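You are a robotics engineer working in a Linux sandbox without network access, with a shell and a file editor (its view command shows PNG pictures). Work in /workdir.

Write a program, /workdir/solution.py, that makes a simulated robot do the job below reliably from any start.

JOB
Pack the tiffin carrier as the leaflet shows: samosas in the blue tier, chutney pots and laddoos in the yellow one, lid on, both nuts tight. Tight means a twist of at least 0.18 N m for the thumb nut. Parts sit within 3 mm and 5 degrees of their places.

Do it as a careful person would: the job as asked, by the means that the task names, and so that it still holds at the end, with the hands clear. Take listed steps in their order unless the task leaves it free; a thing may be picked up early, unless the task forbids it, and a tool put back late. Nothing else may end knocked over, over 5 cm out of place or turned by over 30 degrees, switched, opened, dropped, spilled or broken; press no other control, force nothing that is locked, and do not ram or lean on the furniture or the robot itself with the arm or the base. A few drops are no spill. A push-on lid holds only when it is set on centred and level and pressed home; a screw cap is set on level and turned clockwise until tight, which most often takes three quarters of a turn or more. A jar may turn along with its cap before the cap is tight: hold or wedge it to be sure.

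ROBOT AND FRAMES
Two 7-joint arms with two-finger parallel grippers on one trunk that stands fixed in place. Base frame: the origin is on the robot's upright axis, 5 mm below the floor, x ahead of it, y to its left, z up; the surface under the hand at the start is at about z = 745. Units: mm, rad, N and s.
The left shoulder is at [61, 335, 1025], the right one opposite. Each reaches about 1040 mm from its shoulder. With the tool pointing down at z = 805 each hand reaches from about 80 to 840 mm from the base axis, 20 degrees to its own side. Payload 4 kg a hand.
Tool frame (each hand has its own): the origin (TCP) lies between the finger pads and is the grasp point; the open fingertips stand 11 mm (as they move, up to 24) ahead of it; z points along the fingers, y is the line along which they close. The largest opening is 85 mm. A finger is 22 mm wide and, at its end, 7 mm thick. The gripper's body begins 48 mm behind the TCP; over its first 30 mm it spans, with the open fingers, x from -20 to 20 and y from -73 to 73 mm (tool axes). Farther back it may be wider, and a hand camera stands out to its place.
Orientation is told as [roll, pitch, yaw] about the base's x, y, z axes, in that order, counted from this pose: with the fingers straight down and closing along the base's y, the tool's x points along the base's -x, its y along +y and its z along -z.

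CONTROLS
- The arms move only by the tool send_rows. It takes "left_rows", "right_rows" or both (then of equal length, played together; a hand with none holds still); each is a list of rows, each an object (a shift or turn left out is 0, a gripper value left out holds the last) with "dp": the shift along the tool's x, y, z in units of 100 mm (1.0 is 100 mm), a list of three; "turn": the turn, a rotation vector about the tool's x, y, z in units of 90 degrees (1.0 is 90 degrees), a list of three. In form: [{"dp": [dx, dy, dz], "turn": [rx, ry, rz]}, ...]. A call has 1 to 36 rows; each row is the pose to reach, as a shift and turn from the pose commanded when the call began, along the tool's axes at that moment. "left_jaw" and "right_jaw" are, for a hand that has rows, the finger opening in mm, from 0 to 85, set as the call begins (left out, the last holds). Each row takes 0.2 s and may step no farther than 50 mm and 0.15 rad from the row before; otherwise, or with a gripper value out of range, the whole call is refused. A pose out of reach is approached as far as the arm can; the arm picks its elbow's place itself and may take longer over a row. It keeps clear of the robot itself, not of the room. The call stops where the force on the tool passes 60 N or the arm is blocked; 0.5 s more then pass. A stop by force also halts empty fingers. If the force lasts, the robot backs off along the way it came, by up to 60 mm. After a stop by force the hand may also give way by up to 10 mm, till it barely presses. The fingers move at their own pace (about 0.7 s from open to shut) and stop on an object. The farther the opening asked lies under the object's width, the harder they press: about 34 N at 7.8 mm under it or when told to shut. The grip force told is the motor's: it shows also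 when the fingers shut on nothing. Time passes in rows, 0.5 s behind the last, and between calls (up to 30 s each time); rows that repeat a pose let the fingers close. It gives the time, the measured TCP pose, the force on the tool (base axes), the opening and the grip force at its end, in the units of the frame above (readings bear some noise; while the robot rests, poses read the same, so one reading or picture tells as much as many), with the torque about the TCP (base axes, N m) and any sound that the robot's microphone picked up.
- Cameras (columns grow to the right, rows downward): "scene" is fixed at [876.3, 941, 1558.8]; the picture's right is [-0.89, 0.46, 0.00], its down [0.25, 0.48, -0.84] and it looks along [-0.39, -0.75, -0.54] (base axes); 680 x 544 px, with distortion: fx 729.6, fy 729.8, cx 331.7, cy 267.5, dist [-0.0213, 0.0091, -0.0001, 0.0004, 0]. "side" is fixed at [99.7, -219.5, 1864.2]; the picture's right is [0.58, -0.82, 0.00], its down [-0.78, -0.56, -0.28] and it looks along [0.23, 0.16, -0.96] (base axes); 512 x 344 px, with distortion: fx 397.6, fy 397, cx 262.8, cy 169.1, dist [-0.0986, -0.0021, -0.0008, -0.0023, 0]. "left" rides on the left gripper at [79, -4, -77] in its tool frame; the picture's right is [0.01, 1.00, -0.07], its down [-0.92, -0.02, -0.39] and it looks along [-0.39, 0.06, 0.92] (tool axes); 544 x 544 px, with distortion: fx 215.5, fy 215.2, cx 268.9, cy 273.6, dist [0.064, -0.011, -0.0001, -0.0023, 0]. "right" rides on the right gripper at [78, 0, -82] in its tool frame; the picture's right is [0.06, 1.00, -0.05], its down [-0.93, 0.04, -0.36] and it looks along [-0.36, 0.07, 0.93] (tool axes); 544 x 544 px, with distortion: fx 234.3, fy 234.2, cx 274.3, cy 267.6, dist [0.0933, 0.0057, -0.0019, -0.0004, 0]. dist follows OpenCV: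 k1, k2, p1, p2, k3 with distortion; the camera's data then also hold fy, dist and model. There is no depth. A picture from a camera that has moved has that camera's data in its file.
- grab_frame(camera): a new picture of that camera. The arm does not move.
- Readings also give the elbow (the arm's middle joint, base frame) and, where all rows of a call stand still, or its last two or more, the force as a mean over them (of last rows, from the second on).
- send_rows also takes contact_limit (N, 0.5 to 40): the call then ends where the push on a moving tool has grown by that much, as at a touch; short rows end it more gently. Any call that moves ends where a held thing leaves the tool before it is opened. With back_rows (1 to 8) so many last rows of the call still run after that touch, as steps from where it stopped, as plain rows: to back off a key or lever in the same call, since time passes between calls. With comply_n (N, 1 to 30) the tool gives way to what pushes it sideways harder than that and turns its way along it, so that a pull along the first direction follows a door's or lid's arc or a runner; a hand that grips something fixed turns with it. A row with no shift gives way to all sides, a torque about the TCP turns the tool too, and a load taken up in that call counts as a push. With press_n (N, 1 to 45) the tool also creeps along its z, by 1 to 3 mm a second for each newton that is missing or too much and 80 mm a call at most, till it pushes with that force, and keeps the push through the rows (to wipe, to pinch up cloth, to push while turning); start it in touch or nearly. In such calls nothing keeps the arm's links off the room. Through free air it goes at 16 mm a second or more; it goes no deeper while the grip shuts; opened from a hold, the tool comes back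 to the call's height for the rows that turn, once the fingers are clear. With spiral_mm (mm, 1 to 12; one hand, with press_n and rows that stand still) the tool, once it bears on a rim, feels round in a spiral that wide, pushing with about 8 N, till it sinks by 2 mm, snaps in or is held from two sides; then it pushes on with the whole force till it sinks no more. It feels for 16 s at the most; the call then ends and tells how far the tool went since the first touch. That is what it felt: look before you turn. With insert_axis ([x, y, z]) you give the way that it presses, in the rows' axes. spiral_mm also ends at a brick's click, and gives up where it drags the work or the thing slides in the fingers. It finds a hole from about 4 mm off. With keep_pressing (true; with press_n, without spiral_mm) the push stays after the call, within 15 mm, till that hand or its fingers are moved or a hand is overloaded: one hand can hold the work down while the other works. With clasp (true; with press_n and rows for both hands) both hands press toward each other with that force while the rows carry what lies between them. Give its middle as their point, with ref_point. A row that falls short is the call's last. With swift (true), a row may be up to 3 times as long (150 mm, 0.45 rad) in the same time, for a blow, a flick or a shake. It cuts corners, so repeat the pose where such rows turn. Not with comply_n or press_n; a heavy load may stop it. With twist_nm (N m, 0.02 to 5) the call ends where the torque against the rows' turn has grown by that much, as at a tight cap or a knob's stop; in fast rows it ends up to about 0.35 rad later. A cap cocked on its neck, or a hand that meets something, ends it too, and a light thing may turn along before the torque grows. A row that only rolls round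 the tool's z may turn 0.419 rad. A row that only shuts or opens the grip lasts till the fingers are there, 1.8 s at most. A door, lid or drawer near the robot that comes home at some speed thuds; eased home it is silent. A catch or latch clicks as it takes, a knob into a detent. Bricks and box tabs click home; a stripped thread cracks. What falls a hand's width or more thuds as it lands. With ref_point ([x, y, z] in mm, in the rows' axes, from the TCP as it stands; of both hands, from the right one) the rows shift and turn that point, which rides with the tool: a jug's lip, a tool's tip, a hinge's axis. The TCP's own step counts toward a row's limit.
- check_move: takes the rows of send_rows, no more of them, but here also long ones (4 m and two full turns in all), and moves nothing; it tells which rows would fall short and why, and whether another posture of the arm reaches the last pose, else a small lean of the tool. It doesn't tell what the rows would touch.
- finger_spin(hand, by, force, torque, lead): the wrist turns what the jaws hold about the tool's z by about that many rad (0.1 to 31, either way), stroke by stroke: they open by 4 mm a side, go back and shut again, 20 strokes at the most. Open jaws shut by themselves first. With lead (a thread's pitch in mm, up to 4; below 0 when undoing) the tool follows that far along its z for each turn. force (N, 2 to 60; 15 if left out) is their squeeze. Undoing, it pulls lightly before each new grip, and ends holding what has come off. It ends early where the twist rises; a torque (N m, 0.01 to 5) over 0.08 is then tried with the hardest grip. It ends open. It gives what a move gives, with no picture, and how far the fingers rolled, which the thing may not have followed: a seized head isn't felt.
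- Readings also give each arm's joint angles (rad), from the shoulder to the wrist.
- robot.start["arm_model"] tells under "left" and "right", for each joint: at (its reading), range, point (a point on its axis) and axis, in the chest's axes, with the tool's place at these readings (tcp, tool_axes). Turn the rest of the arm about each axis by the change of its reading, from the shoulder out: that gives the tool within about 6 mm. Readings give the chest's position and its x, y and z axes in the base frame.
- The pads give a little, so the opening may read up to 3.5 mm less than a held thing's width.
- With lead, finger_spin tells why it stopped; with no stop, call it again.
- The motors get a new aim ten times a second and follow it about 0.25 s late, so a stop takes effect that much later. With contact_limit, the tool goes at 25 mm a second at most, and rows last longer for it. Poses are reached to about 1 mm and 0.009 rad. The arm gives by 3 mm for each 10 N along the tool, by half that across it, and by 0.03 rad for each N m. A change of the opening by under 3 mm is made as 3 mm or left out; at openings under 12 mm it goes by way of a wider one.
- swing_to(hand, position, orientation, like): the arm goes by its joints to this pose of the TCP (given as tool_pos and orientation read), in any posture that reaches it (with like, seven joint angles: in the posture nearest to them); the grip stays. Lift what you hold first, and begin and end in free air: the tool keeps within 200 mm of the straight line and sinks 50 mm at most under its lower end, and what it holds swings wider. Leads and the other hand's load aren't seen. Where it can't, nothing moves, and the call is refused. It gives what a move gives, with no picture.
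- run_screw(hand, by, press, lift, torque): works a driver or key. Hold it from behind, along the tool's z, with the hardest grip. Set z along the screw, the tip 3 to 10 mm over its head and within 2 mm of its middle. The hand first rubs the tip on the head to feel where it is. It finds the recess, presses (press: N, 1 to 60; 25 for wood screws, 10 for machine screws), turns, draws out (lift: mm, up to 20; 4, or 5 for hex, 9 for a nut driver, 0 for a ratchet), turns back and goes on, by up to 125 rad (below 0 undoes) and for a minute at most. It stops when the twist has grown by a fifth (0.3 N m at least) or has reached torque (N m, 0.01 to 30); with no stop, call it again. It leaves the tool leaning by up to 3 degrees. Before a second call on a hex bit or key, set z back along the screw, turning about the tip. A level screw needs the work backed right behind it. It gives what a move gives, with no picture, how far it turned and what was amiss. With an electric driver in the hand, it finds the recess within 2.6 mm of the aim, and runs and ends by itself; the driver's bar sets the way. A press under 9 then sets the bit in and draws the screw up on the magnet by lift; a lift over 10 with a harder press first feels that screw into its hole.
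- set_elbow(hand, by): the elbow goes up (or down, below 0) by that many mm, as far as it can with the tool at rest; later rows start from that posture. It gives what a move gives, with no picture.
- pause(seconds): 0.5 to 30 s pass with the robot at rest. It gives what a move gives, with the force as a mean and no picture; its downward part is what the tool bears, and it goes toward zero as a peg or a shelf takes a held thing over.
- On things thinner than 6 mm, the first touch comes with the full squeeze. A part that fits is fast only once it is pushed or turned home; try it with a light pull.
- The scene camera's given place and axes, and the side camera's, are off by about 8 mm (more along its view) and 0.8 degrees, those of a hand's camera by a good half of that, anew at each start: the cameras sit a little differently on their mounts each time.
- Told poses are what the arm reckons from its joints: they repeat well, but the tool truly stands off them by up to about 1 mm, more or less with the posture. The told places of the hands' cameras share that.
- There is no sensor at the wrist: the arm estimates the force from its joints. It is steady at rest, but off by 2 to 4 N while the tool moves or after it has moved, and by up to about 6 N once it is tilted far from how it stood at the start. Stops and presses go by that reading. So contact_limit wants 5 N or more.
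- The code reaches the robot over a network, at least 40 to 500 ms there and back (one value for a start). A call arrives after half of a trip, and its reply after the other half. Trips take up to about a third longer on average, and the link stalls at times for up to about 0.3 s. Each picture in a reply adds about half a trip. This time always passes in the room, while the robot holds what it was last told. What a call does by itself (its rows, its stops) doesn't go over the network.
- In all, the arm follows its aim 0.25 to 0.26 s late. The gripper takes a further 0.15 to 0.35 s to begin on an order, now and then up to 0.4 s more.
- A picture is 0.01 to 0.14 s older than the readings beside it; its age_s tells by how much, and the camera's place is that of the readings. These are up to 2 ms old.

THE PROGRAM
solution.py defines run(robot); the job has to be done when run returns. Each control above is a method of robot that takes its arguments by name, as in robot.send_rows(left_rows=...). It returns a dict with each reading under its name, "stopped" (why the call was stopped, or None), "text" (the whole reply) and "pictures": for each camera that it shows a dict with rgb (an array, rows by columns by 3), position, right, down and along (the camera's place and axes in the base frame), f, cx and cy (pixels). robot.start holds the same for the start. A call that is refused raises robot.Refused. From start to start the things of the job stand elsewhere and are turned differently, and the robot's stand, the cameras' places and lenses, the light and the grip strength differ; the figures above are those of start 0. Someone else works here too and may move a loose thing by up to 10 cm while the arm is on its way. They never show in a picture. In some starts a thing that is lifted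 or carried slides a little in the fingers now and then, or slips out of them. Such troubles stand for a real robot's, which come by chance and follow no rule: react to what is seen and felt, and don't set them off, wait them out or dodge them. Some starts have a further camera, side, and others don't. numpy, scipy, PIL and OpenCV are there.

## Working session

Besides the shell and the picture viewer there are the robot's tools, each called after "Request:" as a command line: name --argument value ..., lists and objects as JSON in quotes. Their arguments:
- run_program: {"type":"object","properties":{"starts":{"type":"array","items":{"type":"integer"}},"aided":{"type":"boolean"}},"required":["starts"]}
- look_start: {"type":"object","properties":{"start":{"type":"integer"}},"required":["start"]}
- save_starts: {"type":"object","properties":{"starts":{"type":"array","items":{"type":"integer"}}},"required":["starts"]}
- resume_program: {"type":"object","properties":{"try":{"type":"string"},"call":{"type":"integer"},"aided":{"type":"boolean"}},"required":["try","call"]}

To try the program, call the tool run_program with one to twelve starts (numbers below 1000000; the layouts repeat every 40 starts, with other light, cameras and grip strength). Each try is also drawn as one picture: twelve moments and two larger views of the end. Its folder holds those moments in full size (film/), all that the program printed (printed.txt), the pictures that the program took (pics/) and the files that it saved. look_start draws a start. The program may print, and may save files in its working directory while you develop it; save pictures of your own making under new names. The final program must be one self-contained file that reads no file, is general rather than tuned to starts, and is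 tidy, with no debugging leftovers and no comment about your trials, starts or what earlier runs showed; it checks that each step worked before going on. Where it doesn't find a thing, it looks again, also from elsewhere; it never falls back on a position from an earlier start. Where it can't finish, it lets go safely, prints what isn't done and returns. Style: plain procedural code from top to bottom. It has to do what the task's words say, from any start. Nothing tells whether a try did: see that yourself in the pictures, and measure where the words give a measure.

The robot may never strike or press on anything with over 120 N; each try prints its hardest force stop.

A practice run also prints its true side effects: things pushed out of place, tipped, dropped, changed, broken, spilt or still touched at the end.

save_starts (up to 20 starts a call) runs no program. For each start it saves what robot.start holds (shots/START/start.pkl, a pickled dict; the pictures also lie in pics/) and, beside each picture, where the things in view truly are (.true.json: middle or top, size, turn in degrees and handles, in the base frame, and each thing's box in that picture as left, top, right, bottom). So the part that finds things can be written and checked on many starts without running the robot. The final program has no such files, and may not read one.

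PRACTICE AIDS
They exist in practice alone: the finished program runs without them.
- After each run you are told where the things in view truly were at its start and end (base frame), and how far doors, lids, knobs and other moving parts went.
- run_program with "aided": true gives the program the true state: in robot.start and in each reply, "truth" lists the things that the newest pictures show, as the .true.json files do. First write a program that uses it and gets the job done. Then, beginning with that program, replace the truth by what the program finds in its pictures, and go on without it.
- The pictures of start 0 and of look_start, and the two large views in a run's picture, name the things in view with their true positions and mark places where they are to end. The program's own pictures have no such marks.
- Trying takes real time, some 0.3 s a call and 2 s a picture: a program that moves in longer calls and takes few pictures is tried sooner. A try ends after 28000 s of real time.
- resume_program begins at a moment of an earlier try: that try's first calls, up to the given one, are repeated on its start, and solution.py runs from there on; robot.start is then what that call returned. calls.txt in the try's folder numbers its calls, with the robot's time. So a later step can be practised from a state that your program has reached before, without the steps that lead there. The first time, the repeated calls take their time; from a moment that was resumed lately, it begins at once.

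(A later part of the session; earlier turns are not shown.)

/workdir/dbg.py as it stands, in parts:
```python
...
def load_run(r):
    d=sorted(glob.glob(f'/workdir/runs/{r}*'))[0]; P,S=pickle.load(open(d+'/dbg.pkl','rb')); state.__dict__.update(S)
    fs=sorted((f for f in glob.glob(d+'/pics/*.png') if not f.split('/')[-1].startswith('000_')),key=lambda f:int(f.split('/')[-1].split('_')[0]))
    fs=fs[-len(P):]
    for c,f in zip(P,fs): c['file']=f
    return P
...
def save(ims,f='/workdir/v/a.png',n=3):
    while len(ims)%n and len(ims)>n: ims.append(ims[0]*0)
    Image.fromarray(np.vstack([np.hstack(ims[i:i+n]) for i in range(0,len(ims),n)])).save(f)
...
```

```bash
cd /workdir && sed -n '128,136p;149,167p;216,234p' runs/067_start74/log.txt | cut -c1-230; cat src/d_motion.py
```

```text
351 467 p70     fit_in_hand right [1] = None samosa[619.6 -57.1 779. ] y75.4 t0.2 s0.96 E[ 0.7 -0.1  0.5  0.4  0. ] in[ 0.9  6.2 28.8]
354 472 p70     settle right [613.4 -58.7 800.1]  20 = None e[-0.3 -0.2 -0.1] [-0.9 -4.4 -0.3]
355 472 p70     . r {'contact_limit': 5} [613.1, -58.9, 789.6] F [-0.5, -0.8, -1.4] T 0.04  w 44.9 1.0 
357 478 p70   put_into_carrier = True 
361 481 p72       locate blue[588.7 -26.4 748.8] y90.3 t0.0 s0.71P E[ 0.7 -0.4  0.   0.3  0. ] [2] = True 
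361 481 p72     locate_carrier [2] = True frame[588.5 -26.7 741.2] y90.1 t0.0 s0.81P E[0.5 0.3 0.8 0.1 0. ]
361 481 p72     locate samosa[617.9 -55.7 753.1] y76.1 t0.0 s0.90 E[0.  0.3 0.7 0.1 0. ] [2] = True 
361 481 p72   inspect right = True [-1.5 -0.3  0.1]P REL aim[ 0.1  0.  -7.8] fall[1.1 0.9 7.7]
361 481 p72   plan samosa[ 642.9 -177.9  741. ] y-166.0 t0.0 s0.89 E[ 0.4 -0.4  0.5  0.   0. ] [3] = way(right c63 samosa lean0.00 to blue[558.2   3.7 753. ]) 
391 516 p79     fit_in_hand right [1] = None samosa[558.5   2.9 778.6] y135.0 t0.3 s0.90 E[-0.   0.3  0.1  0.   0. ] in[-0.8  5.4 28.5]
393 519 p79     settle right [563.4   4.7 800.2]  20 = None e[-0.1 -0.4  0. ] [ 3.2 -4.3  1.9]
394 519 p79     . r {'contact_limit': 5} [563.9, 4.8, 791.6] F [-1.1, -0.3, 1.9] T 0.05  w 44.9 1.2 
396 524 p79   put_into_carrier = True 
400 528 p81       locate blue[587.7 -25.6 749. ] y90.2 t0.0 s0.72P E[0.7 0.4 0.2 0.2 0. ] [2] = True 
400 528 p81     locate_carrier [2] = True frame[588.1 -25.9 741.4] y89.9 t0.0 s0.81P E[ 0.1  1.1  1.  -0.1  0. ]
400 528 p81     locate samosa[559.1   2.4 772.2] y133.1 t27.9 s0.90 E[ 0.1  0.  -0.5  0.1 27. ] [2] = True 
400 528 p81     locate samosa[617.  -55.3 752.4] y76.0 t0.0 s0.93P E[ 0.1  0.7 -0.   0.   0. ] [2] = True 
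400 528 p81     locate samosa[561.4 -17.6 774.9] y67.3 t9.2 s0.81 E[  2.5 -14.5   3.3  54.3  27. ] [2] = False 
408 543 p84     look_round right [561.4 -17.6 774.9] = [3] 
408 543 p84     locate samosa[561.4 -17.6 740.5] y67.3 t9.2 s0.81 E[  2.5 -14.5 -31.2  54.3  27. ] [3] = False 
408 543 p84     locate samosa[561.4 -17.6 765.5] y67.3 t9.2 s0.81 E[  2.5 -14.5  -6.2  54.3  27. ] [3] = False 
408 543 p84     locate samosa[561.4 -17.6 790.5] y67.3 t9.2 s0.81 E[  2.5 -14.5  18.8  54.3  27. ] [3] = False 
408 543 p84     locate samosa[561.4 -17.6 815.5] y67.3 t9.2 s0.81 E[  2.5 -14.5  43.8  54.3  27. ] [3] = False 
408 543 p84     locate samosa[561.4 -17.6 835.5] y67.3 t9.2 s0.81 E[  2.5 -14.5  63.8  54.3  27. ] [3] = False 
408 543 p84     forget samosa[561.4 -17.6 835.5] y67.3 t9.2 s0.81 E[  2.5 -14.5  63.8  54.3  27. ] = None 
408 543 p84     detect_leaning samosa [3] = None pot[619.9 280.3 738.6] y0.3 t20.2 s0.79 E[ 0.4 -0.2 -0.5  0.  16. ]
408 543 p84   inspect right = True [-2.8  0.3 19.1]- [-1.1 -0.4 -0.7]P REL aim[  0.6   1.2 -10. ] fall[ 1.9  0.1 -9.2]
408 543 p84   plan samosa[559.1   2.4 772.2] y133.1 t27.9 s0.90 E[ 0.1  0.  -0.5  0.1 27. ] [8] = way(right c99 samosa lean0.49 to board[ 547.  -186.   740.5]) 
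558 721 p107     fit_in_hand right [1] = None samosa[557.5   4.5 778.1] y-105.0 t0.2 s0.80 E[0.4 0.6 0.6 0.  1. ] in[-0.4  5.1 29.2]
562 728 p107     settle right [562.3   5.3 801.3]  20 = None e[-0.1  0.2 -0.2] [-2.4 -2.7  1. ]
563 728 p107     . r {'contact_limit': 5} [562.3, 5.7, 790.6] F [0.6, 0.8, 0.5] T 0.05  w 44.9 0.0 
565 733 p107   put_into_carrier = True 
569 737 p109       locate blue[587.4 -25.5 749. ] y90.2 t0.0 s0.72P E[0.4 0.5 0.2 0.2 0. ] [2] = True 
569 737 p109     locate_carrier [2] = True frame[587.9 -26.  741. ] y90.0 t0.0 s0.81P E[-0.1 -0.   0.6  0.   0. ]
569 737 p109     locate samosa[618.5   5.6 752.3] y-73.2 t0.0 s0.91P E[ 0.9 -0.1 -0.2 -0.2  0. ] [2] = True 
569 737 p109     locate samosa[616.9 -55.2 753. ] y75.8 t0.0 s0.92P E[ 0.   0.8  0.5 -0.2  0. ] [2] = True 
569 737 p109     locate samosa[557.3   4.7 753.1] y-104.8 t0.2 s0.80 E[ -2.3 -15.    0.6 -49.8   0. ] [2] = False 
577 750 p112     look_round right [557.3   4.7 753.1] = [3] 
577 750 p112     locate samosa[557.3   4.7 740.5] y-104.8 t0.2 s0.80 E[ -2.3 -15.  -12.  -49.8   0. ] [3] = False 
577 750 p112     locate samosa[557.3   4.7 765.5] y-104.8 t0.2 s0.80 E[ 0.6 11.3 -1.  28.2 46. ] [3] = False 
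577 750 p112     locate samosa[557.3   4.7 790.5] y-104.8 t0.2 s0.80 E[ 0.6 11.3 24.  28.2 46. ] [3] = False 
577 750 p112     locate samosa[557.3   4.7 815.5] y-104.8 t0.2 s0.80 E[ 0.6 11.3 49.  28.2 46. ] [3] = False 
577 750 p112     locate samosa[557.3   4.7 835.5] y-104.8 t0.2 s0.80 E[ 0.6 11.3 69.  28.2 46. ] [3] = False 
577 750 p112     forget samosa[557.3   4.7 835.5] y-104.8 t0.2 s0.80 E[ 0.6 11.3 69.  28.2 46. ] = None 
577 750 p112     detect_leaning samosa [3] = None samosa[561.6   1.3 768.3] y-6.8 t51.1 s0.79 E[ 2.7 -0.1 -2.1  6.2 46. ]
577 750 p112   inspect right = True [ 1.1 -0.1 -0.9]P [-1.  -0.3 -0.1]P [-5.6 -0.8 15.2]- REL aim[ 0.   0.2 -8.2] fall[  0.2   0.  -74.1]
577 750 p112   plan samosa[561.6   1.3 768.3] y-6.8 t51.1 s0.79 E[ 2.7 -0.1 -2.1  6.2 46. ] [8] = way(right c111 samosa lean0.26 to board[ 547.  -186.   740.5]) 


# ---------------------------------------------------------------- moving the arms

PARK = {hand: np.array([450.0, 360.0 * SIDE[hand], 1030.0]) for hand in HANDS}
MOST_BEND = 1.88


def measured(hand):
    turn = Rotation.from_euler("xyz", state.reading[hand + "_orientation"]).as_matrix()
    return np.array(state.reading[hand + "_tool_pos"], float), turn @ FINGERS_DOWN


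def opening(hand):
    return state.reading[hand + "_grip_width"]


def squeeze(hand):
    return state.reading[hand + "_finger_force"]


def cruise_height():
    """The TCP height at which the hand, and anything in it, passes over the rods and the lid's handle."""
    return state.board + 36 + 132 * state.scale


def arm_line(hand, p, R):
    """The line from the shoulder to the wrist, with the tool in this pose."""
    return p - HAND_LENGTH * R[:, 2] - SHOULDER[hand]


def arm_slopes(hand, p, R):
    """How steeply the upper arm and the forearm rise, with the elbow up and the tool in this pose."""
    arm = arm_line(hand, p, R)
    length = norm(arm)
    cosines = [(length ** 2 + a ** 2 - b ** 2) / (2 * length * a) for a, b in permutations((UPPER_ARM, FOREARM))]
    return np.arcsin(arm[2] / length) + np.arccos(np.clip(cosines, -1, 1)) * [1, -1]


def wrist_bend(hand, p, R):
    """The angle between the forearm and the tool in this pose; infinite where the wrist can't be."""
    arm = arm_line(hand, p, R)
    if not 248 < norm(arm) < 720 or norm(arm[:2]) < 170 or norm((SHOULDER[hand] + arm)[:2]) < 120:
        return np.inf
    slope = arm_slopes(hand, p, R)[1]
    forearm = heading(bearing(arm)) * np.cos(slope) + UP * np.sin(slope)
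    return np.arccos(np.clip(forearm @ R[:, 2], -1, 1))


def winding(hand, p, R, near=2.95):
    """How far the last joint is wound from its one end, 0 to 2 pi, with the tool in this pose."""
    turn = SIDE[hand] * (yaw_and_lean(R)[0] - bearing(arm_line(hand, p, R)))
    return near + wrap(turn - near)


def wound(hand, p, amount):
    """The axes of the upright tool at p with this winding."""
    return tool_axes(bearing(p - SHOULDER[hand]) + SIDE[hand] * amount)


def reachable(hand, p, R):
    """Whether the arm takes this pose within its joints' ranges and clear of the other, parked hand."""
    room = min(apart(q, PARK[OTHER[hand]]) for q in (p, p - HAND_LENGTH * R[:, 2]))
    least_bend = 0.0 if R[2, 2] < -0.995 else 0.45
    return least_bend <= wrist_bend(hand, p, R) < MOST_BEND and room > 200 and 0.2 < winding(hand, p, R) < 5.65


def pulled_in(hand, p, R):
    """This pose, shifted level towards the middle of the arm's reach as far as the arm needs it."""
    outward = arm_line(hand, p, R) * [1, 1, 0]
    points = np.linspace(p, p + outward * (450 / norm(outward) - 1), 40)
    return next((q for q in points if wrist_bend(hand, q, R) < MOST_BEND), p), R


def play(paths, jaw=None, **options):
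    """Sends each of these hands through its poses, a row for each, in one call. Gives the reason if it was stopped."""
    for hand, poses in paths.items():
        p0, R0 = state.aim[hand]
        options[hand + "_rows"] = [{"dp": ((p - p0) @ R0 / 100).tolist(),
                                    "turn": (rotation_vector(R0.T @ R) / (np.pi / 2)).tolist()} for p, R in poses]
        if jaw is not None:
            options[hand + "_jaw"] = float(np.clip(jaw, 0, 85))
    state.reading = state.robot.send_rows(**options)
    for hand, poses in paths.items():
        state.aim[hand] = measured(hand) if state.reading["stopped"] else poses[-1]
    return state.reading["stopped"]


def send(hand, poses, jaw=None, **options):
    """Sends the tool through any number of poses. Gives the reason if it was stopped."""
    poses = [pose for start, end in zip([state.aim[hand]] + poses, poses) for pose in line(start, end, 49)]
    for first in range(0, len(poses), 36):
        if play({hand: poses[first:first + 36]}, jaw, **options):
            break
    return state.reading["stopped"]


def line(start, end, step):
    """The poses along a straight move."""
    (p0, R0), (p1, R1) = start, end
    turn = rotation_vector(R1 @ R0.T)
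    count = int(max(1, np.ceil(norm(p1 - p0) / step), np.ceil(norm(turn) / 0.145)))
    return [(p0 + (p1 - p0) * k / count, rotation(turn * k / count) @ R0) for k in range(1, count + 1)]


def move(hand, p, R=None, step=30, jaw=None, **options):
    """Moves straight, by step mm a row. Gives the reason if it was stopped."""
    R = state.aim[hand][1] if R is None else R
    return send(hand, line(state.aim[hand], (p, R), step) + [(p, R)], jaw, **options)


def move_by(hand, shift, step=30, **options):
    return move(hand, state.aim[hand][0] + shift, step=step, **options)


def set_jaw(hand, jaw):
    aim = state.aim[hand]
    if send(hand, [aim] * 5, jaw):
        send(hand, [aim] * 3)


def travel(hand, p, R, jaw=None):
    """Goes up, across above everything, and down to a pose. Tells whether it got there."""
    if OTHER[hand] not in state.resting:
        park(OTHER[hand])
    state.resting.discard(hand)
    return cross(hand, p, R, jaw)


def wrist_turn(hand, p, R):
    """The turn about the vertical that takes the tool to a pose without passing the last joint's ends."""
    p0, R0 = state.aim[hand]
    now = winding(hand, p0, R0, np.pi - state.reading[hand + "_joint angles"][6])
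    rough = SIDE[hand] * (winding(hand, p, R) - now)
    return rough + wrap(yaw_and_lean(R)[0] - yaw_and_lean(R0)[0] - rough)


def elbow_sag(hand):
    """How far the elbow has to come back up, if it has swung to the side where the walls are."""
    arm = arm_line(hand, *state.aim[hand])
    axis, elbow = arm / norm(arm), state.reading[hand + "_elbow"] - SHOULDER[hand]
    spoke = elbow - axis * (elbow @ axis)
    if abs(spoke @ heading(bearing(arm) + np.pi / 2)) < 125:
        return 0.0
    return float(np.sqrt(norm(spoke) ** 2 - 70 ** 2) * norm(axis[:2]) - spoke[2])


def glide(hand, poses, jaw):
    """Sends the tool through free air, and sets the elbow right where the tool is high above the work.

    The elbow swings aside as the upper arm gets steep and as the wrist turns, so such moves go in stages.
    """
    high = cruise_height() - 1
    while poses:
        p0, R0 = state.aim[hand]
        if elbow_sag(hand) and p0[2] > high:
            state.reading = state.robot.set_elbow(hand=hand, by=elbow_sag(hand))
        steepest = max(arm_slopes(hand, p0, R0)[0] + 0.06, 1.3)
        ends = [arm_slopes(hand, p, R)[0] > steepest or R[:, 0] @ R0[:, 0] < 0
                or (p[2] > high >= p0[2] and elbow_sag(hand) > 0) for p, R in poses[:-3]]
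        count = ends.index(True) + 1 if any(ends) else len(poses)
        if send(hand, poses[:count], jaw):
            break
        poses = poses[count:]
    return state.reading["stopped"]


def cross(hand, p, R, jaw=None):
    """Like travel, but leaves the other hand where it is."""
    wrist_flipped = state.reading[hand + "_joint angles"][5] < 0
    if wrist_flipped and state.held is None:
        unwind(hand)
    p0, R0 = state.aim[hand]
    (yaw0, lean0), (_, lean1) = yaw_and_lean(R0), yaw_and_lean(R)
    turn = wrist_turn(hand, p, R)
    a, b = (pulled_in(hand, np.r_[q[:2], max(q[2], cruise_height())], axes)[0] for q, axes in ((p0, R0), (p, R)))
    step = 35 if state.held else 48
    count = int(max(1, np.ceil(norm(b - a) / step), np.ceil((abs(turn) + norm(lean1 - lean0)) / 0.14)))
    poses = line((p0, R0), (a, R0), 30) + [(a, R0)] if a[2] > p0[2] + 1 else []
    poses += [pulled_in(hand, a + (b - a) * s, tool_axes(yaw0 + turn * s, lean0 + (lean1 - lean0) * s))
              for s in np.arange(1, count + 1) / count]
    if b[2] > p[2] + 1:
        poses += [(b, R)] + line((b, R), (p, R), 25)
    stopped = glide(hand, poses + [(p, R)], jaw)
    if not stopped and not arrived(hand, p, R):
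        stopped = send(hand, [(p, R)] * 3)
    if arrived(hand, p, R):
        return True
    state.aim[hand] = measured(hand)
    if not stopped:
        unwind(hand)
    return False


def arrived(hand, p, R):
    p1, R1 = measured(hand)
    return norm(p1 - p) < 6 and norm(rotation_vector(R1 @ R.T)) < 0.05


def unwind(hand):
    """Brings an arm that is wound up or flipped over back to its plain posture, with the elbow up."""
    p, R = state.aim[hand]
    move(hand, *pulled_in(hand, np.r_[p[:2], max(p[2], cruise_height() + 60)], R))
    for amount in sorted((1.0, 3.0, 5.0), key=lambda a: abs(a - winding(hand, p, R))):
        try:
            state.reading = state.robot.swing_to(hand=hand, position=PARK[hand].tolist(),
                                                 orientation=[0, 0, wrap(SIDE[hand] * amount)],
                                                 like=[0, 0.25, 0, 1.65, 0, 1.25, np.pi - amount])
            break
        except state.robot.Refused:
            continue
    state.aim[hand] = measured(hand)


def park(hand):
    cross(hand, PARK[hand], wound(hand, PARK[hand], 0.5))
    state.resting.add(hand)


def settle(hand, p, R, lever=0.0):
    """Puts the tool exactly over p. The joints stick a little, so it always comes in from the same side."""
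    bias, twist = np.zeros(3), 0.0
    detour = spin(bearing(p - SHOULDER[hand])) @ [0, 4, 5]
    for _ in range(5):
        goal = (p + bias, spin(twist) @ R)
        aside = (goal[0] + detour, spin(0.03) @ goal[1])
        send(hand, line(state.aim[hand], aside, 25) + [aside] + line(aside, goal, 3.5) + [goal])
        p1, R1 = measured(hand)
        error, turn = p - p1, rotation_vector(R @ R1.T)[2]
        if norm(error[:2]) + abs(turn) * lever < 0.45:
            break
        bias, twist = bias + error, twist + turn


# ---------------------------------------------------------------- looking

def picture(hand):
    data = state.robot.grab_frame(camera=hand)["pictures"][hand]
    return make_picture(hand, data, measured(hand), opening(hand))


def view_place(target, R, ahead, aside):
    """The TCP's place at cruise height from which the camera sees the target at these slopes off the tool's axis."""
    ray = R @ [-ahead, aside, 1]
    offset = R @ CAMERA_MOUNT
    return target - offset + ray * (cruise_height() + offset[2] - target[2]) / ray[2]


def pictures_of(hand, target, slopes, R=None):
    """Pictures of a point from above, one for each pair of slopes, from as near as the arm gets."""
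    R = state.aim[hand][1] if R is None else R
    pics = []
    for ahead, aside in slopes:
        p = view_place(target, R, ahead, aside)
        outward = arm_line(hand, p, R) * [1, 1, 0]
        p += outward * (np.clip(norm(outward), 220, 675) / norm(outward) - 1)
        amount = winding(hand, p, R, winding(hand, target, R))
        if travel(hand, p, spin(SIDE[hand] * (np.clip(amount, 0.2, 5.65) - amount)) @ R):
            pics.append(picture(hand))
    return pics


def views_round(thing):
    """Close, slanting pictures of a thing from all round, as far as there is room for the hand."""
    hand = min(HANDS, key=lambda h: abs(apart(thing.p, SHOULDER[h]) - 420))
    points = obstacles(thing, thing.p)
    pics = []
    for amount in np.linspace(0.4, 5.5, 6):
        R = wound(hand, thing.p, amount)
        places = [middle(thing) - R @ [ahead, 0, height] for height in (65, 85, 110, 150) for ahead in (-50, 0, 80)]
        places = [p for p in places if within_reach(hand, p, R) and clearance(p, R, 70, 70, points) > 8]
        if places and travel(hand, places[0], R, 70):
            pics.append(picture(hand))
    return pics


def survey(hand, shift=(0, 0, 0)):
    """Pictures of one hand's half of the work from high above."""
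    pics = []
    for x, y in ((480, 320), (650, 300), (600, 80), (470, 40)):
        p = np.array([x, y * SIDE[hand], 1070.0]) + shift
        if travel(hand, p, wound(hand, p, 0.3), jaw=50):
            pics.append(picture(hand))
    return pics


def calibration_views(hand, target):
    """Pictures with the wrist turned and leaning in many ways, which tell how the camera sits on the hand."""
    pics = []
    outward = bearing(target - SHOULDER[hand])
    for amount, way, lean in ((0.8, 1.9, 0.5), (1.6, 0, 0), (2.8, -1.9, 0.5), (4.0, 1.9, 0.45), (5.0, 0, 0)):
        R = rotation(lean * heading(outward + SIDE[hand] * way + np.pi / 2)) @ wound(hand, target, amount)
        if travel(hand, view_place(target, R, 0.1, 0) - 25 * R[:, 2], R):
            pics.append(picture(hand))
    return pics


def first_look():
    """Calibrates the hand cameras on the coloured things, then finds all things and the board's height."""
    pics = []
    for hand in HANDS:
        overview = survey(hand)
        for pic in overview:
            detect(TIERS, [pic])
            detect(("pot", "samosa"), [pic])
        depth = np.mean([t.p[0] for t in state.things] or [WORK_MIDDLE[0]])
        target = np.array([np.clip(depth + 30, 440, 560), 75 * SIDE[hand] - 15, state.board])
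        pics += overview + calibration_views(hand, target)
    if state.things:
        fit(state.things, pics, (14, 10, 7, 4, 3, 2), calibrate=True)
        state.board = np.median([t.p[2] for t in state.things])
    state.things = []
    detect_all(pics)
    if state.things:
        fit(state.things, pics, (3, 2, 1.5, 1.5), calibrate=True)
        state.board = np.median([t.p[2] for t in state.things])
    state.footings = [t.p[:2] for t in state.things if abs(t.p[2] - state.board) < 3 and tilt(t) < 0.05]
    state.back = max((t.p[0] for t in state.things), default=WORK_MIDDLE[0]) + 45


def detect_all(pics, heights=(0,)):
    for kinds in (TIERS, ("lid",), ("frame",), SMALL):
        detect(kinds, pics, heights)


def search(kind):
    """Looks over the whole work for missing things, from other places each time."""
    pics = []
    for shift in ((0, 0, 0), (-70, 40, -60), (10, -50, 0)):
        if missing(kind):
            for hand in HANDS:
                pics += survey(hand, shift)
            if state.stack:
                locate_carrier(pics)
            for thing in [t for t in state.things if not t.packed and agreement(t, nearest_pictures(t, pics), 2) < 0.5]:
                forget(thing)
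            detect_all(pics, LEVELS)
            if missing(kind):
                detect_leaning(kind, pics)
    return not missing(kind)


def forget(thing):
    state.things = [t for t in state.things if t is not thing]


def locate_carrier(pics):
    """Finds the carrier by its topmost part, and takes along all that is packed. Tells whether it was seen."""
    top = state.stack[-1]
    p, R = top.p, top.R
    if not locate(top, pics):
        return False
    turn = spin(wrap(bearing(top.R[:, 0]) - bearing(R[:, 0]), np.pi))
    top.R = turn @ R
    for thing in state.things:
        if thing.packed and thing is not top:
            thing.p, thing.R = top.p + turn @ (thing.p - p), turn @ thing.R
    frame = state.stack[0]
    if top is not frame:
        frame.p, frame.R = at(top, -SEAT[top.kind] * UP), top.R
        fit_rods(frame, pics, 0.5)
    return True


def check_neighbours(thing, pics):
    """Finds anew the things round this one that are no longer where they were."""
    for other in state.things:
        if other is thing or (other.packed and other is not state.stack[-1]) or apart(other.p, thing.p) > 230:
            continue
        clear = [pic for pic in pics if shows(pic, other, 0.7)]
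        if clear and agreement(other, clear, 2.5) < 0.45:
            locate_carrier(pics) if other.packed else locate(other, pics)
```

```bash
cd /workdir && head -3 runs/067_start74/log.txt | cut -c1-200; grep -n "scale" runs/067_start74/log.txt | cut -c1-150; grep -n "lift_gently" runs/067_start74/log.txt | cut -c1-200; sed -n '392,400p' runs/067_start74/calls.txt | cut -c1-250; cat dbg.py
```

```text
2 2 p0   ELBOW left [258.0, 446.9, 1376.9] [217.1, 380.2, 1412.0] [-0.267, 0.412, -0.719] [-0.1  0.2  0. ]
2 2 p0   . l {'hand': 'left', 'by': 38.2} [490.4, 236.1, 1040.9] F [0.7, 2.1, -0.1] T 0.05  w 85.2 0.0 
3 4 p0   . l {'left_jaw': 50.0} [479.7, 320.6, 1070.3] F [0.9, 1.0, 0.4] T 0.11  w 50.4 0.1 
7:41 62 p18 first_look = None scale 1.015 board 740.5
26:69 114 p20   lift_gently right 44.867854143109604 = [2] D0.25 0.3 1.4 L1.09
39:144 196 p27   lift_gently left 41.51799172971002 = [2] D0.70 0.3 0.2 0.1 0.1 0.0 0.1 0.1 0.9 L0.79
64:230 305 p40   lift_gently right 44.867854143109604 = [2] D0.25 0.5 0.3 0.4 0.3 0.2 1.0 L1.09
120:342 458 p65     lift_gently right 44.867854143109604 = [2] D0.25 0.3 0.5 0.3 1.1 L1.03
141:382 506 p74     lift_gently right 44.867854143109604 = [2] D0.25 0.8 L0.71
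171:471 615 p86     lift_gently right 44.867854143109604 = [2] D0.25 0.5 0.5 0.5 0.6 0.5 0.3 0.4 1.1 L1.03
187:507 661 p93     lift_gently right 44.867854143109604 = [2] D0.25 0.8 L0.96
208:548 710 p102     lift_gently right 44.867854143109604 = [2] D0.25 0.8 L0.60
238:639 820 p114     lift_gently right 44.867854143109604 = [2] D0.25 0.6 0.4 0.5 0.4 0.4 0.4 0.4 0.9 L0.96
254:676 870 p121     lift_gently right 44.867854143109604 = [2] D0.25 1.0 L0.74
307:979 1252 p157     lift_gently right 44.867854143109604 = None D1.90 0.9 L0.04 0.3 0.1 0.0 0.1 0.1 0.1 0.1 0.1 0.0 0.1 0.1 0.1 0.1 0.1 0.1 0.3 L0.07 0.1 0.1 0.0 0.1 0.1 0.1 0.1 0.1 0.3 L0.04 0.2 0.
392 517.2 s send_rows
393 518.8 s send_rows
394 521.2 s send_rows
395 522.7 s send_rows
396 524.1 s send_rows
397 526.3 s send_rows
398 526.3 s grab_frame
399 527.8 s send_rows
400 527.9 s grab_frame
from dev import *
import dev
from PIL import Image
def load_run(r):
    d=sorted(glob.glob(f'/workdir/runs/{r}*'))[0]; P,S=pickle.load(open(d+'/dbg.pkl','rb')); state.__dict__.update(S)
    fs=sorted((f for f in glob.glob(d+'/pics/*.png') if not f.split('/')[-1].startswith('000_')),key=lambda f:int(f.split('/')[-1].split('_')[0]))
    fs=fs[-len(P):]
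    for c,f in zip(P,fs): c['file']=f
    return P
def getpic(P,i,setstate=True):
    c=P[i-1]; c['rgb']=np.array(Image.open(c['file']).convert('RGB'))
    if setstate: state.things,state.held,state.stack=pickle.loads(c['things'])
    return mk(c)
def true_things(c):
    out=[]
    for q in c['truth']:
        k=NAMES.get(q['name'])
        if k:
            p=np.array([*q['centre'][:2],q['foot_top_z'][0]],float); y=np.radians(q['yaw'])
            if k=='samosa': y+=np.pi/2; p-=5.65*state.scale*heading(y)
            out.append(make_thing(k,p,spin(y)))
    return out
def save(ims,f='/workdir/v/a.png',n=3):
    while len(ims)%n and len(ims)>n: ims.append(ims[0]*0)
    Image.fromarray(np.vstack([np.hstack(ims[i:i+n]) for i in range(0,len(ims),n)])).save(f)
np.set_printoptions(precision=2,suppress=True,linewidth=200)
```

```bash
cd /workdir && cat > t1.py <<'E'
from dbg import *
P=load_run('067_start74')
ims=[]
for i in (77,79,80,107,108,126):
    c=P[i-1]; ims.append(np.array(Image.open(c['file']).convert('RGB')))
    print(i,c['call'],c['tool'][0],c['jaw'],[(q['centre'],q['tilt'],q['yaw']) for q in c['truth'] if q['name']=='samosa' and abs(q['centre'][0]-588)<70 and abs(q['centre'][1]+26)<70])
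save(ims)
E
python3 t1.py
```

```text
77 388 [624.6  40.1 910.4] 44.9 [([622.0, -60.0, 763.0], 0, -134.0), ([556.0, 21.0, 763.0], 0, -21.0), ([625.0, 41.0, 893.0], 0, -75.0)]
79 391 [563.8   3.4 807.1] 44.9 [([622.0, -60.0, 763.0], 0, -134.0), ([556.0, 21.0, 763.0], 0, -21.0), ([564.0, 4.0, 789.0], 0, -75.0)]
80 398 [515.1  14.  910.4] 47.5 [([621.0, -60.0, 763.0], 0, -134.0), ([556.0, 22.0, 763.0], 0, -23.0), ([563.0, -1.0, 782.0], 27, -77.0)]
107 558 [562.5   5.4 807.3] 44.9 [([621.0, -60.0, 763.0], 0, -134.0), ([558.0, 23.0, 763.0], 0, -22.0), ([612.0, 7.0, 763.0], 0, 77.0), ([553.0, 8.0, 788.0], 1, 45.0)]
108 567 [514.9  14.7 910.3] 47.5 [([621.0, -60.0, 763.0], 0, -134.0), ([562.0, 25.0, 763.0], 0, -25.0), ([612.0, 7.0, 763.0], 0, 77.0), ([555.0, -1.0, 777.0], 46, 17.0)]
126 685 [564.1   5.6 807.5] 44.9 [([621.0, -60.0, 763.0], 0, -134.0), ([563.0, 25.0, 763.0], 0, -25.0), ([612.0, 7.0, 763.0], 0, 77.0), ([557.0, -2.0, 789.0], 0, 165.0)]
```

View /workdir/v/a.png

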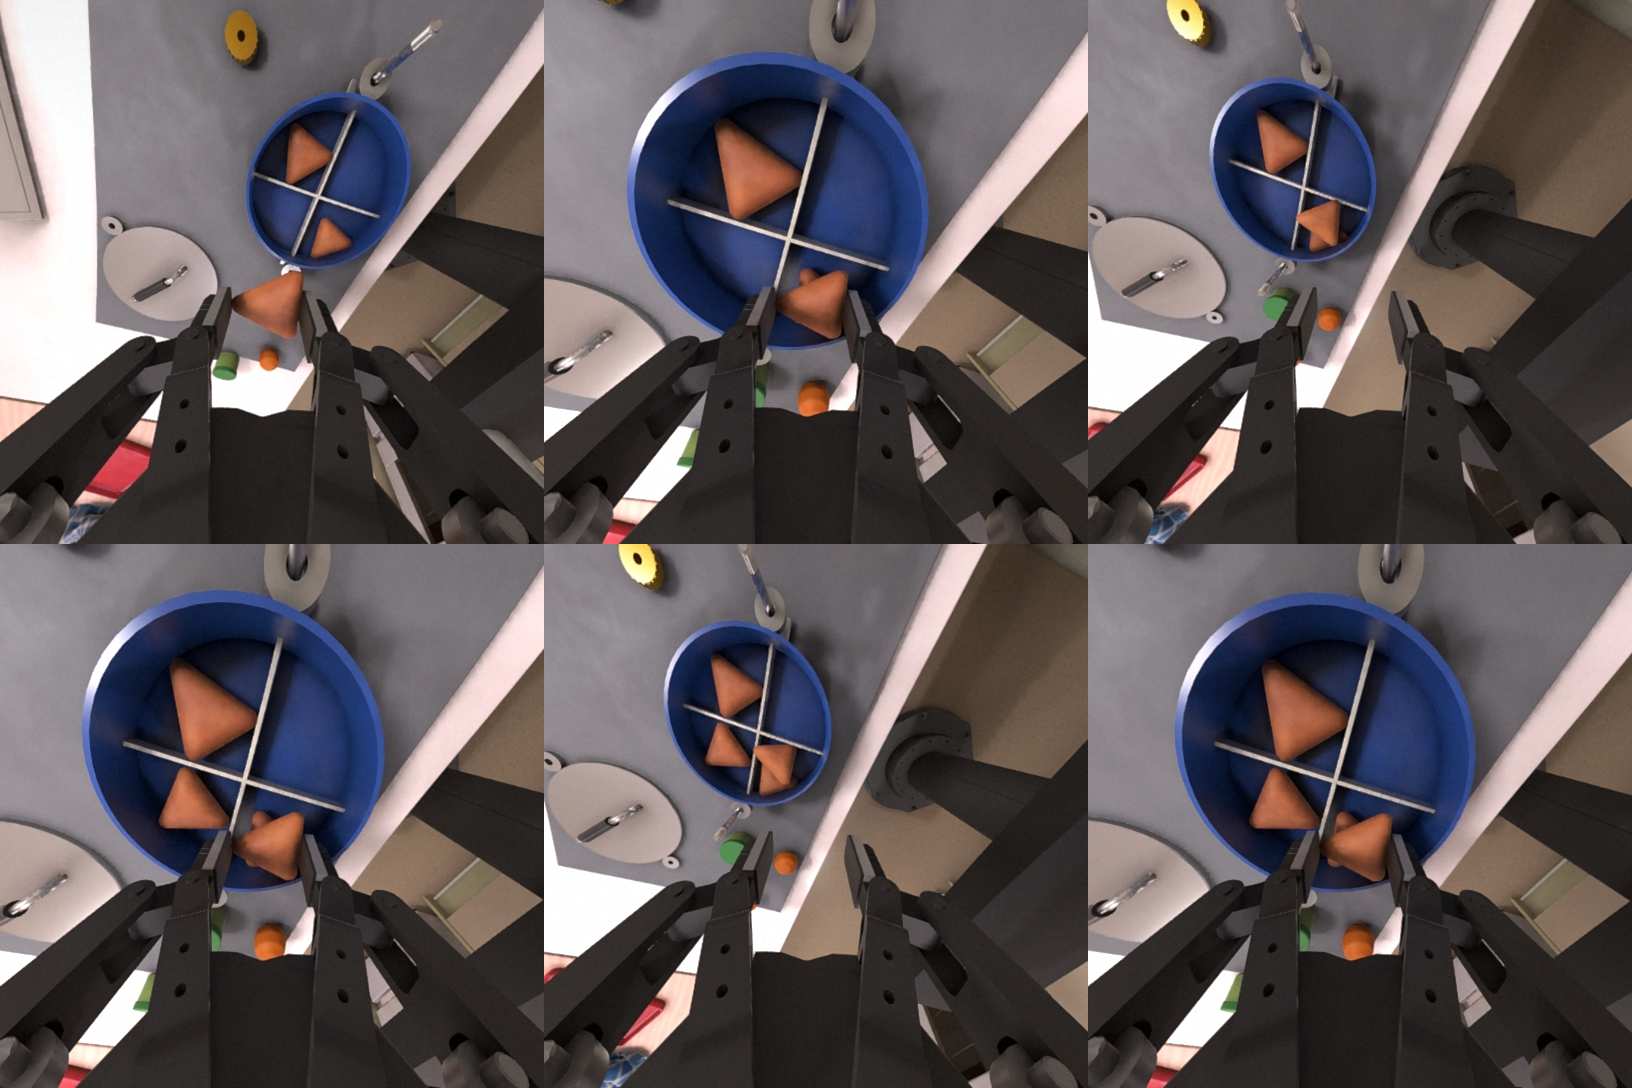

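```bash
cd /workdir && cat > t1.py <<'E'
from dbg import *
P=load_run('067_start74')
for i,c in enumerate(P[:26]):
    print(i+1,c['call'],c['tool'][0],[(q['centre']) for q in c['truth'] if q['name']=='blue tier'],[(q['centre']) for q in c['truth'] if q['name']=='samosa' and abs(q['centre'][0]-560)<30 and abs(q['centre'][1]+220)<40])
E
python3 t1.py; sed -n '29,36p' runs/067_start74/log.txt | cut -c1-200; grep -n "^def locate" -A42 src/c_vision.py; grep -n "^def shows" -A10 src/c_vision.py;  grep -n "^def blank_out" -A10 src/c_vision.py
```

```text
1 4 [ 479.7  320.6 1070.3] [[557.0, -377.0, 761.0]] []
2 6 [ 649.9  300.2 1069.7] [[557.0, -377.0, 761.0]] []
3 8 [ 600.    79.5 1070. ] [[557.0, -377.0, 761.0]] []
4 10 [ 469.5   40.6 1070.6] [[557.0, -377.0, 761.0]] []
5 12 [626.9 182.1 942.5] [[557.0, -377.0, 761.0]] []
6 14 [584.8 108.7 946. ] [[557.0, -377.0, 761.0]] []
7 16 [447.7  27.3 943. ] [[557.0, -377.0, 761.0]] []
8 18 [523.6 129.8 943.7] [[557.0, -377.0, 761.0]] []
9 20 [549.    5.9 945.8] [[557.0, -377.0, 761.0]] []
10 25 [ 479.7 -319.8 1070.1] [[557.0, -377.0, 761.0]] []
11 27 [ 649.5 -300.  1069.4] [[557.0, -377.0, 761.0]] []
12 29 [ 599.8  -79.8 1069.8] [[557.0, -377.0, 761.0]] []
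13 31 [ 469.6  -40.3 1069.6] [[557.0, -377.0, 761.0]] []
14 33 [ 621.2 -215.3  942.6] [[557.0, -377.0, 761.0]] []
15 35 [ 582.2 -140.1  945.6] [[557.0, -377.0, 761.0]] []
16 37 [449.5 -51.8 943. ] [[557.0, -377.0, 761.0]] []
17 39 [ 521.1 -158.4  943.3] [[557.0, -377.0, 761.0]] []
18 41 [550.9 -36.1 945.6] [[557.0, -377.0, 761.0]] []
19 45 [ 626.1 -159.3  910.3] [[557.0, -377.0, 761.0]] []
20 47 [566.3 -39.  822.6] [[557.0, -377.0, 761.0]] []
21 71 [577.7 -41.6 805.6] [[557.0, -377.0, 761.0]] []
22 73 [ 558.  -212.   813.2] [[566.0, -291.0, 761.0]] [[560.0, -214.0, 795.0]]
23 74 [ 558.  -212.   813.2] [[566.0, -291.0, 761.0]] [[560.0, -214.0, 795.0]]
24 79 [ 634.6 -236.6  910.4] [[566.0, -291.0, 761.0]] [[560.0, -214.0, 792.0]]
25 81 [ 539.3 -298.6  910.5] [[566.0, -291.0, 761.0]] [[560.0, -214.0, 792.0]]
26 84 [394.   -0.3 910.9] [[566.0, -291.0, 761.0]] [[560.0, -214.0, 792.0]]
71 116 p21 >set_down way(right c28 samosa lean0.20 to board[ 555.  -218.   740.5])
73 120 p22   fit_in_hand right [1] = None samosa[ 554.6 -217.2  785.2] y33.3 t0.1 s0.92 E[-0.6 -0.   0.7 -0.7  0. ] in[ 3.1 -5.6 28. ]
74 120 p23   fit_in_hand right [1] = None samosa[ 554.8 -217.3  785.1] y33.3 t0.1 s0.93 E[-0.4 -0.1  0.6 -0.7  0. ] in[ 3.  -5.5 28. ]
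75 120 p23   . r {'contact_limit': 7} [557.8, -211.5, 804.2] F [-1.8, -0.2, 0.0] T 0.04  w 44.9 0.9 stopped in row 5 (right hand): the force on the tool changed by as much as was asked; the commanded 
81 128 p25   locate samosa[ 555.5 -218.   781.3] y33.8 t0.0 s0.95 E[ 0.3 -0.8 -0.2 -0.2  0. ] [2] = True 
81 128 p25 set_down = True 
81 128 p25 plan pot[507.7 -33.1 740.5] y0.0 t0.0 s0.83 E[ 0.7 -0.1 -0.6  0.   0. ] [8] = way(left c21 pot lean0.00 to board[587.  142.  740.5]) 
81 128 p25 >pick_up pot[507.7 -33.1 740.5] y0.0 t0.0 s0.83 E[ 0.7 -0.1 -0.6  0.   0. ] way(left c21 pot lean0.00 to board[587.  142.  740.5])
385:def locate(thing, pics):
386-    """Updates a known thing from new pictures, searching round its last place. Tells whether it was seen."""
387-    found = [refined(thing, pics)]
388-    if found[0].score < GOOD_FIT[thing.kind] + 0.05:
389-        carried_along = thing.packed and thing.kind in LARGE
390-        others = [t for t in state.things
391-                  if t is not thing and t is not state.held and not (t.packed and carried_along)]
392-        extent = 70 if thing.packed and thing.kind in SMALL else 220
393-        found += sightings(thing.kind, pics, thing.p, (extent, extent), 6, others)
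394-    best = best_of(found)
395-    if best.score < GOOD_FIT[thing.kind]:
396-        return False
397-    thing.p, thing.R, thing.score = best.p, best.R, best.score
398-    return True
399-
400-
401-def missing(kind):
402-    return COUNT[kind] - sum(t.kind == kind for t in state.things)
403-
404-
405-# ---------------------------------------------------------------- how laddoos and pots lie
406-
407-LADDOO_RESTS = np.radians([0, 43, 74, 102, 138, 170])
408-
409-
410-def off_floor(thing):
411-    """How high a thing's lowest point is over the nearest surface that could bear it."""
412-    floors = [at(t, TIER_FLOOR * UP)[2] for t in state.things if t.kind in TIERS and apart(t.p, thing.p) < TIER_INSIDE]
413-    return min((lowest(thing) - z for z in floors or (state.board, state.board - BOARD_THICKNESS)), key=abs)
414-
415-
416-def outline_misfit(thing, pics):
417-    """How far the edges stray from a thing's outline, in mm, whatever its place and size in each picture."""
418-    errors = []
419-    for pic in pics:
420-        scale = pixels_per_mm(pic, thing.p)
421-        _, normals, _, offsets, found = find_edges(thing, pic, 3.5 * scale)
422-        if found.sum() > 25:
423-            terms = np.c_[normals[found], np.ones(found.sum())]
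424-            errors.append(np.abs(offsets[found] - terms @ np.linalg.pinv(terms) @ offsets[found]).mean() / scale)
425-    return np.mean(errors or [1.0])
426-
427-
134:def shows(pic, thing, share=0.25):
135-    """Whether a picture has at least this share of a thing's body in view."""
136-    return in_view(pic, at(thing, SHAPES[thing.kind].parts[0][0])).mean() > share
137-
138-
139-def edge_equations(thing, pic, reach):
140-    """The edges' offsets, and how they change with the thing's pose, the scale and the camera's corrections."""
141-    reach = max(1.5, reach * pixels_per_mm(pic, thing.p))
142-    points, normals, _, offsets, found = find_edges(thing, pic, reach)
143-    points, normals = points[found], normals[found]
144-    slope = ((project(pic, points + 0.1 * np.eye(3)[:, None]) - project(pic, points)) * normals).sum(2).T / 0.1
--
151:def shows_its_turn(thing):
152-    """Whether a thing looks different when it is turned about the vertical."""
153-    return SHAPES[thing.kind].period > 0 or (thing.kind != "laddoo" and abs(thing.R[2, 2]) < 0.3)
154-
155-
156-def fit(things, pics, reaches, shift=(20, 20, 5), tipping=1e-4, turning=0.5, calibrate=False):
157-    """Moves the things onto their edges, searched for within each of the reaches (mm) in turn.
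158-
159-    shift, tipping and turning say how far the given poses may be off. With calibrate, the parts'
160-    scale and the cameras' corrections are adjusted too.
161-    """
49:def blank_out(pic, points):
50-    cv2.fillConvexPoly(pic.free, cv2.convexHull(project(pic, points).round().astype(np.int32)), 0)
51-
52-
53-def sample(image, pixels, interpolation):
54-    pixels = pixels.astype(np.float32)
55-    return cv2.remap(image, pixels[..., 0], pixels[..., 1], interpolation)
56-
57-
58-def in_view(pic, points):
59-    rays = points - pic.position
```

```bash
cd /workdir && grep -n "laddoo" runs/067_start76/log.txt | cut -c1-200 | head -50
```

```text
10:laddoo[470.2 352.  751.8] y-0.0 t0.0 s0.96 E[  0.2  -1.    1.7   0.  139. ]
14:laddoo[542.2 240.5 756.8] y0.0 t0.0 s0.94 E[ 0.2 -0.5 -0.2  0.   0. ]
264:610 796 p114 >pack laddoo
265:610 796 p114   plan laddoo[542.2 240.5 756.8] y0.0 t0.0 s0.94 E[ 0.2 -0.5 -0.2  0.   0. ] [2] = way(left c15 laddoo lean0.00 to yellow[630.2  41.6 810. ]) 
266:610 796 p114   >pick_up laddoo[542.2 240.5 756.8] y0.0 t0.0 s0.94 E[ 0.2 -0.5 -0.2  0.   0. ] way(left c15 laddoo lean0.00 to yellow[630.2  41.6 810. ])
267:614 802 p116     locate laddoo[542.  240.4 757.1] y0.0 t0.0 s0.96 E[ 0.  -0.6  0.   0.   0. ] [2] = True 
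270:632 820 p117     fit_in_hand left [1] = None laddoo[543.1 239.6 793.2] y0.0 t0.3 s0.93 E[ 0.  -0.4  0.2  0.   0. ] in[ 0.6  0.2 32.1]
272:632 820 p117   >put_into_carrier way(left c15 laddoo lean0.00 to yellow[630.2  41.6 810. ])
273:638 826 p120     fit_in_hand left [1] = None laddoo[670.1  37.8 898.3] y8.5 t0.3 s0.90 E[ 0.  -0.1  0.3  0.   0. ] in[ 0.6 -0.1 32.1]
274:638 826 p120     fit_in_hand left [2] = None laddoo[670.1  37.6 898.4] y8.5 t0.3 s0.92 E[ 0.  -0.3  0.4  0.   0. ] in[ 0.8 -0.2 32. ]
277:640 828 p121     fit_in_hand left [1] = None laddoo[631.1  41.8 836.7] y8.5 t0.3 s0.83 E[ 0.  -1.2  0.7  0.   0. ] in[ 1.2  0.1 32. ]
283:651 844 p123     locate laddoo[631.   41.8 809.9] y8.5 t0.4 s0.89 E[-0.1 -0.1 -0.2  0.   0. ] [2] = True 
290:665 872 p129   locate laddoo[470.1 351.8 752.4] y-0.0 t0.0 s0.81 E[  0.1  -1.2   2.4   0.  139. ] [6] = True 
291:665 872 p129   find_lie laddoo[470.4 341.9 778.1] y9.9 t138.0 s0.81 E[  0.1  -0.5   0.2   0.  139. ] [6] = None 
292:665 872 p129   plan laddoo[470.4 341.9 778.1] y9.9 t138.0 s0.81 E[  0.1  -0.5   0.2   0.  139. ] [8] = way(left c29 laddoo lean0.30 to board[536.  155.  756.7]) 
293:665 872 p129   >pick_up laddoo[470.4 341.9 778.1] y9.9 t138.0 s0.81 E[  0.1  -0.5   0.2   0.  139. ] way(left c29 laddoo lean0.30 to board[536.  155.  756.7])
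294:669 879 p131     locate laddoo[470.6 342.3 778.2] y9.9 t138.0 s0.96 E[  0.2  -0.1   0.3   0.  139. ] [2] = True 
297:723 935 p132     fit_in_hand left [1] = None laddoo[471.6 342.4 814.2] y9.9 t138.2 s0.98 E[  0.3   0.    0.3   0.  139. ] in[-12.9  -0.1   9.4]
299:723 935 p132   >set_down way(left c29 laddoo lean0.30 to board[536.  155.  756.7])
300:726 943 p133     fit_in_hand left [1] = None laddoo[538.  154.4 814.3] y-92.3 t66.1 s0.98 E[-0.4 -1.1 -0.3  0.  67. ] in[-12.4   0.3  10. ]
301:727 943 p134     fit_in_hand left [1] = None laddoo[538.  154.4 814.3] y-92.3 t66.1 s0.98 E[-0.4 -1.1 -0.3  0.  67. ] in[-12.4   0.3  10. ]
306:737 959 p136     locate laddoo[549.  154.2 768.8] y-92.3 t66.1 s0.78 E[ -0.5  -1.2   0.3   0.  103. ] [2] = True 
313:753 992 p142   locate laddoo[549.1 154.7 769.3] y-92.3 t66.1 s0.75 E[ -0.3  -0.8   0.8   0.  103. ] [6] = True 
314:753 992 p142   find_lie laddoo[548.1 155.2 778.4] y-88.2 t102.0 s0.75 E[ -0.3  -0.8   0.1   0.  103. ] [6] = None 
315:753 992 p142   plan laddoo[548.1 155.2 778.4] y-88.2 t102.0 s0.75 E[ -0.3  -0.8   0.1   0.  103. ] [8] = None 
316:753 992 p142   plan laddoo[548.1 155.2 778.4] y-88.2 t102.0 s0.75 E[ -0.3  -0.8   0.1   0.  103. ] [8] = None 
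317:768 1026 p148   locate laddoo[548.2 155.1 778.2] y-88.2 t102.0 s0.89 E[ -0.2  -0.9  -0.2   0.  103. ] [6] = True 
318:768 1026 p148   find_lie laddoo[548.2 154.3 778.2] y-84.7 t102.0 s0.89 E[ -0.2  -0.8  -0.2   0.  103. ] [6] = None 
319:768 1026 p148   plan laddoo[548.2 154.3 778.2] y-84.7 t102.0 s0.89 E[ -0.2  -0.8  -0.2   0.  103. ] [8] = None 
320:768 1026 p148   plan laddoo[548.2 154.3 778.2] y-84.7 t102.0 s0.89 E[ -0.2  -0.8  -0.2   0.  103. ] [8] = None 
321:783 1060 p154   locate laddoo[548.3 154.3 778.1] y-84.7 t102.0 s0.88 E[ -0.1  -0.8  -0.3   0.  103. ] [6] = True 
322:783 1060 p154   find_lie laddoo[548.2 155.2 778. ] y-88.9 t102.0 s0.88 E[ -0.1  -0.8  -0.3   0.  103. ] [6] = None 
323:783 1060 p154   plan laddoo[548.2 155.2 778. ] y-88.9 t102.0 s0.88 E[ -0.1  -0.8  -0.3   0.  103. ] [8] = None 
324:783 1060 p154   plan laddoo[548.2 155.2 778. ] y-88.9 t102.0 s0.88 E[ -0.1  -0.8  -0.3   0.  103. ] [8] = None 
325:783 1060 p154   forget laddoo[548.2 155.2 778. ] y-88.9 t102.0 s0.88 E[ -0.1  -0.8  -0.3   0.  103. ] = None 
326:783 1060 p154   >search laddoo
333:817 1119 p168   locate laddoo[562.6 155.3 760.4] y-0.0 t0.0 s0.78 E[ -1.4  -0.7   1.3   0.  103. ] [6] = True 
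334:817 1119 p168   find_lie laddoo[548.2 154.4 778.1] y-176.6 t102.0 s0.78 E[ -0.2  -0.6  -0.2   0.  103. ] [6] = None 
335:817 1119 p168   plan laddoo[548.2 154.4 778.1] y-176.6 t102.0 s0.78 E[ -0.2  -0.6  -0.2   0.  103. ] [8] = None 
336:817 1119 p168   plan laddoo[548.2 154.4 778.1] y-176.6 t102.0 s0.78 E[ -0.2  -0.6  -0.2   0.  103. ] [8] = None 
340:834 1156 p174   locate laddoo[548.3 154.3 778.3] y-176.6 t102.0 s0.88 E[ -0.2  -0.8  -0.    0.  103. ] [6] = True 
341:834 1156 p174   find_lie laddoo[548.2 154.3 778.2] y167.3 t102.0 s0.88 E[ -0.2  -0.8  -0.1   0.  103. ] [6] = None 
342:834 1156 p174   plan laddoo[548.2 154.3 778.2] y167.3 t102.0 s0.88 E[ -0.2  -0.8  -0.1   0.  103. ] [8] = None 
343:834 1156 p174   plan laddoo[548.2 154.3 778.2] y167.3 t102.0 s0.88 E[ -0.2  -0.8  -0.1   0.  103. ] [8] = None 
344:849 1190 p180   locate laddoo[548.2 154.2 778.2] y167.3 t102.0 s0.89 E[ -0.2  -0.8  -0.1   0.  103. ] [6] = True 
345:849 1190 p180   find_lie laddoo[548.2 153.8 778.2] y155.0 t102.0 s0.89 E[ -0.2  -0.8  -0.1   0.  103. ] [6] = None 
346:849 1190 p180   plan laddoo[548.2 153.8 778.2] y155.0 t102.0 s0.89 E[ -0.2  -0.8  -0.1   0.  103. ] [8] = None 
347:849 1190 p180   plan laddoo[548.2 153.8 778.2] y155.0 t102.0 s0.89 E[ -0.2  -0.8  -0.1   0.  103. ] [8] = None 
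348:864 1224 p186   locate laddoo[548.2 153.8 778.2] y155.0 t102.0 s0.87 E[ -0.3  -0.8  -0.1   0.  103. ] [6] = True 
349:864 1224 p186   find_lie laddoo[548.1 154.7 778.2] y136.0 t102.0 s0.87 E[ -0.3  -0.8  -0.1   0.  103. ] [6] = None 
```

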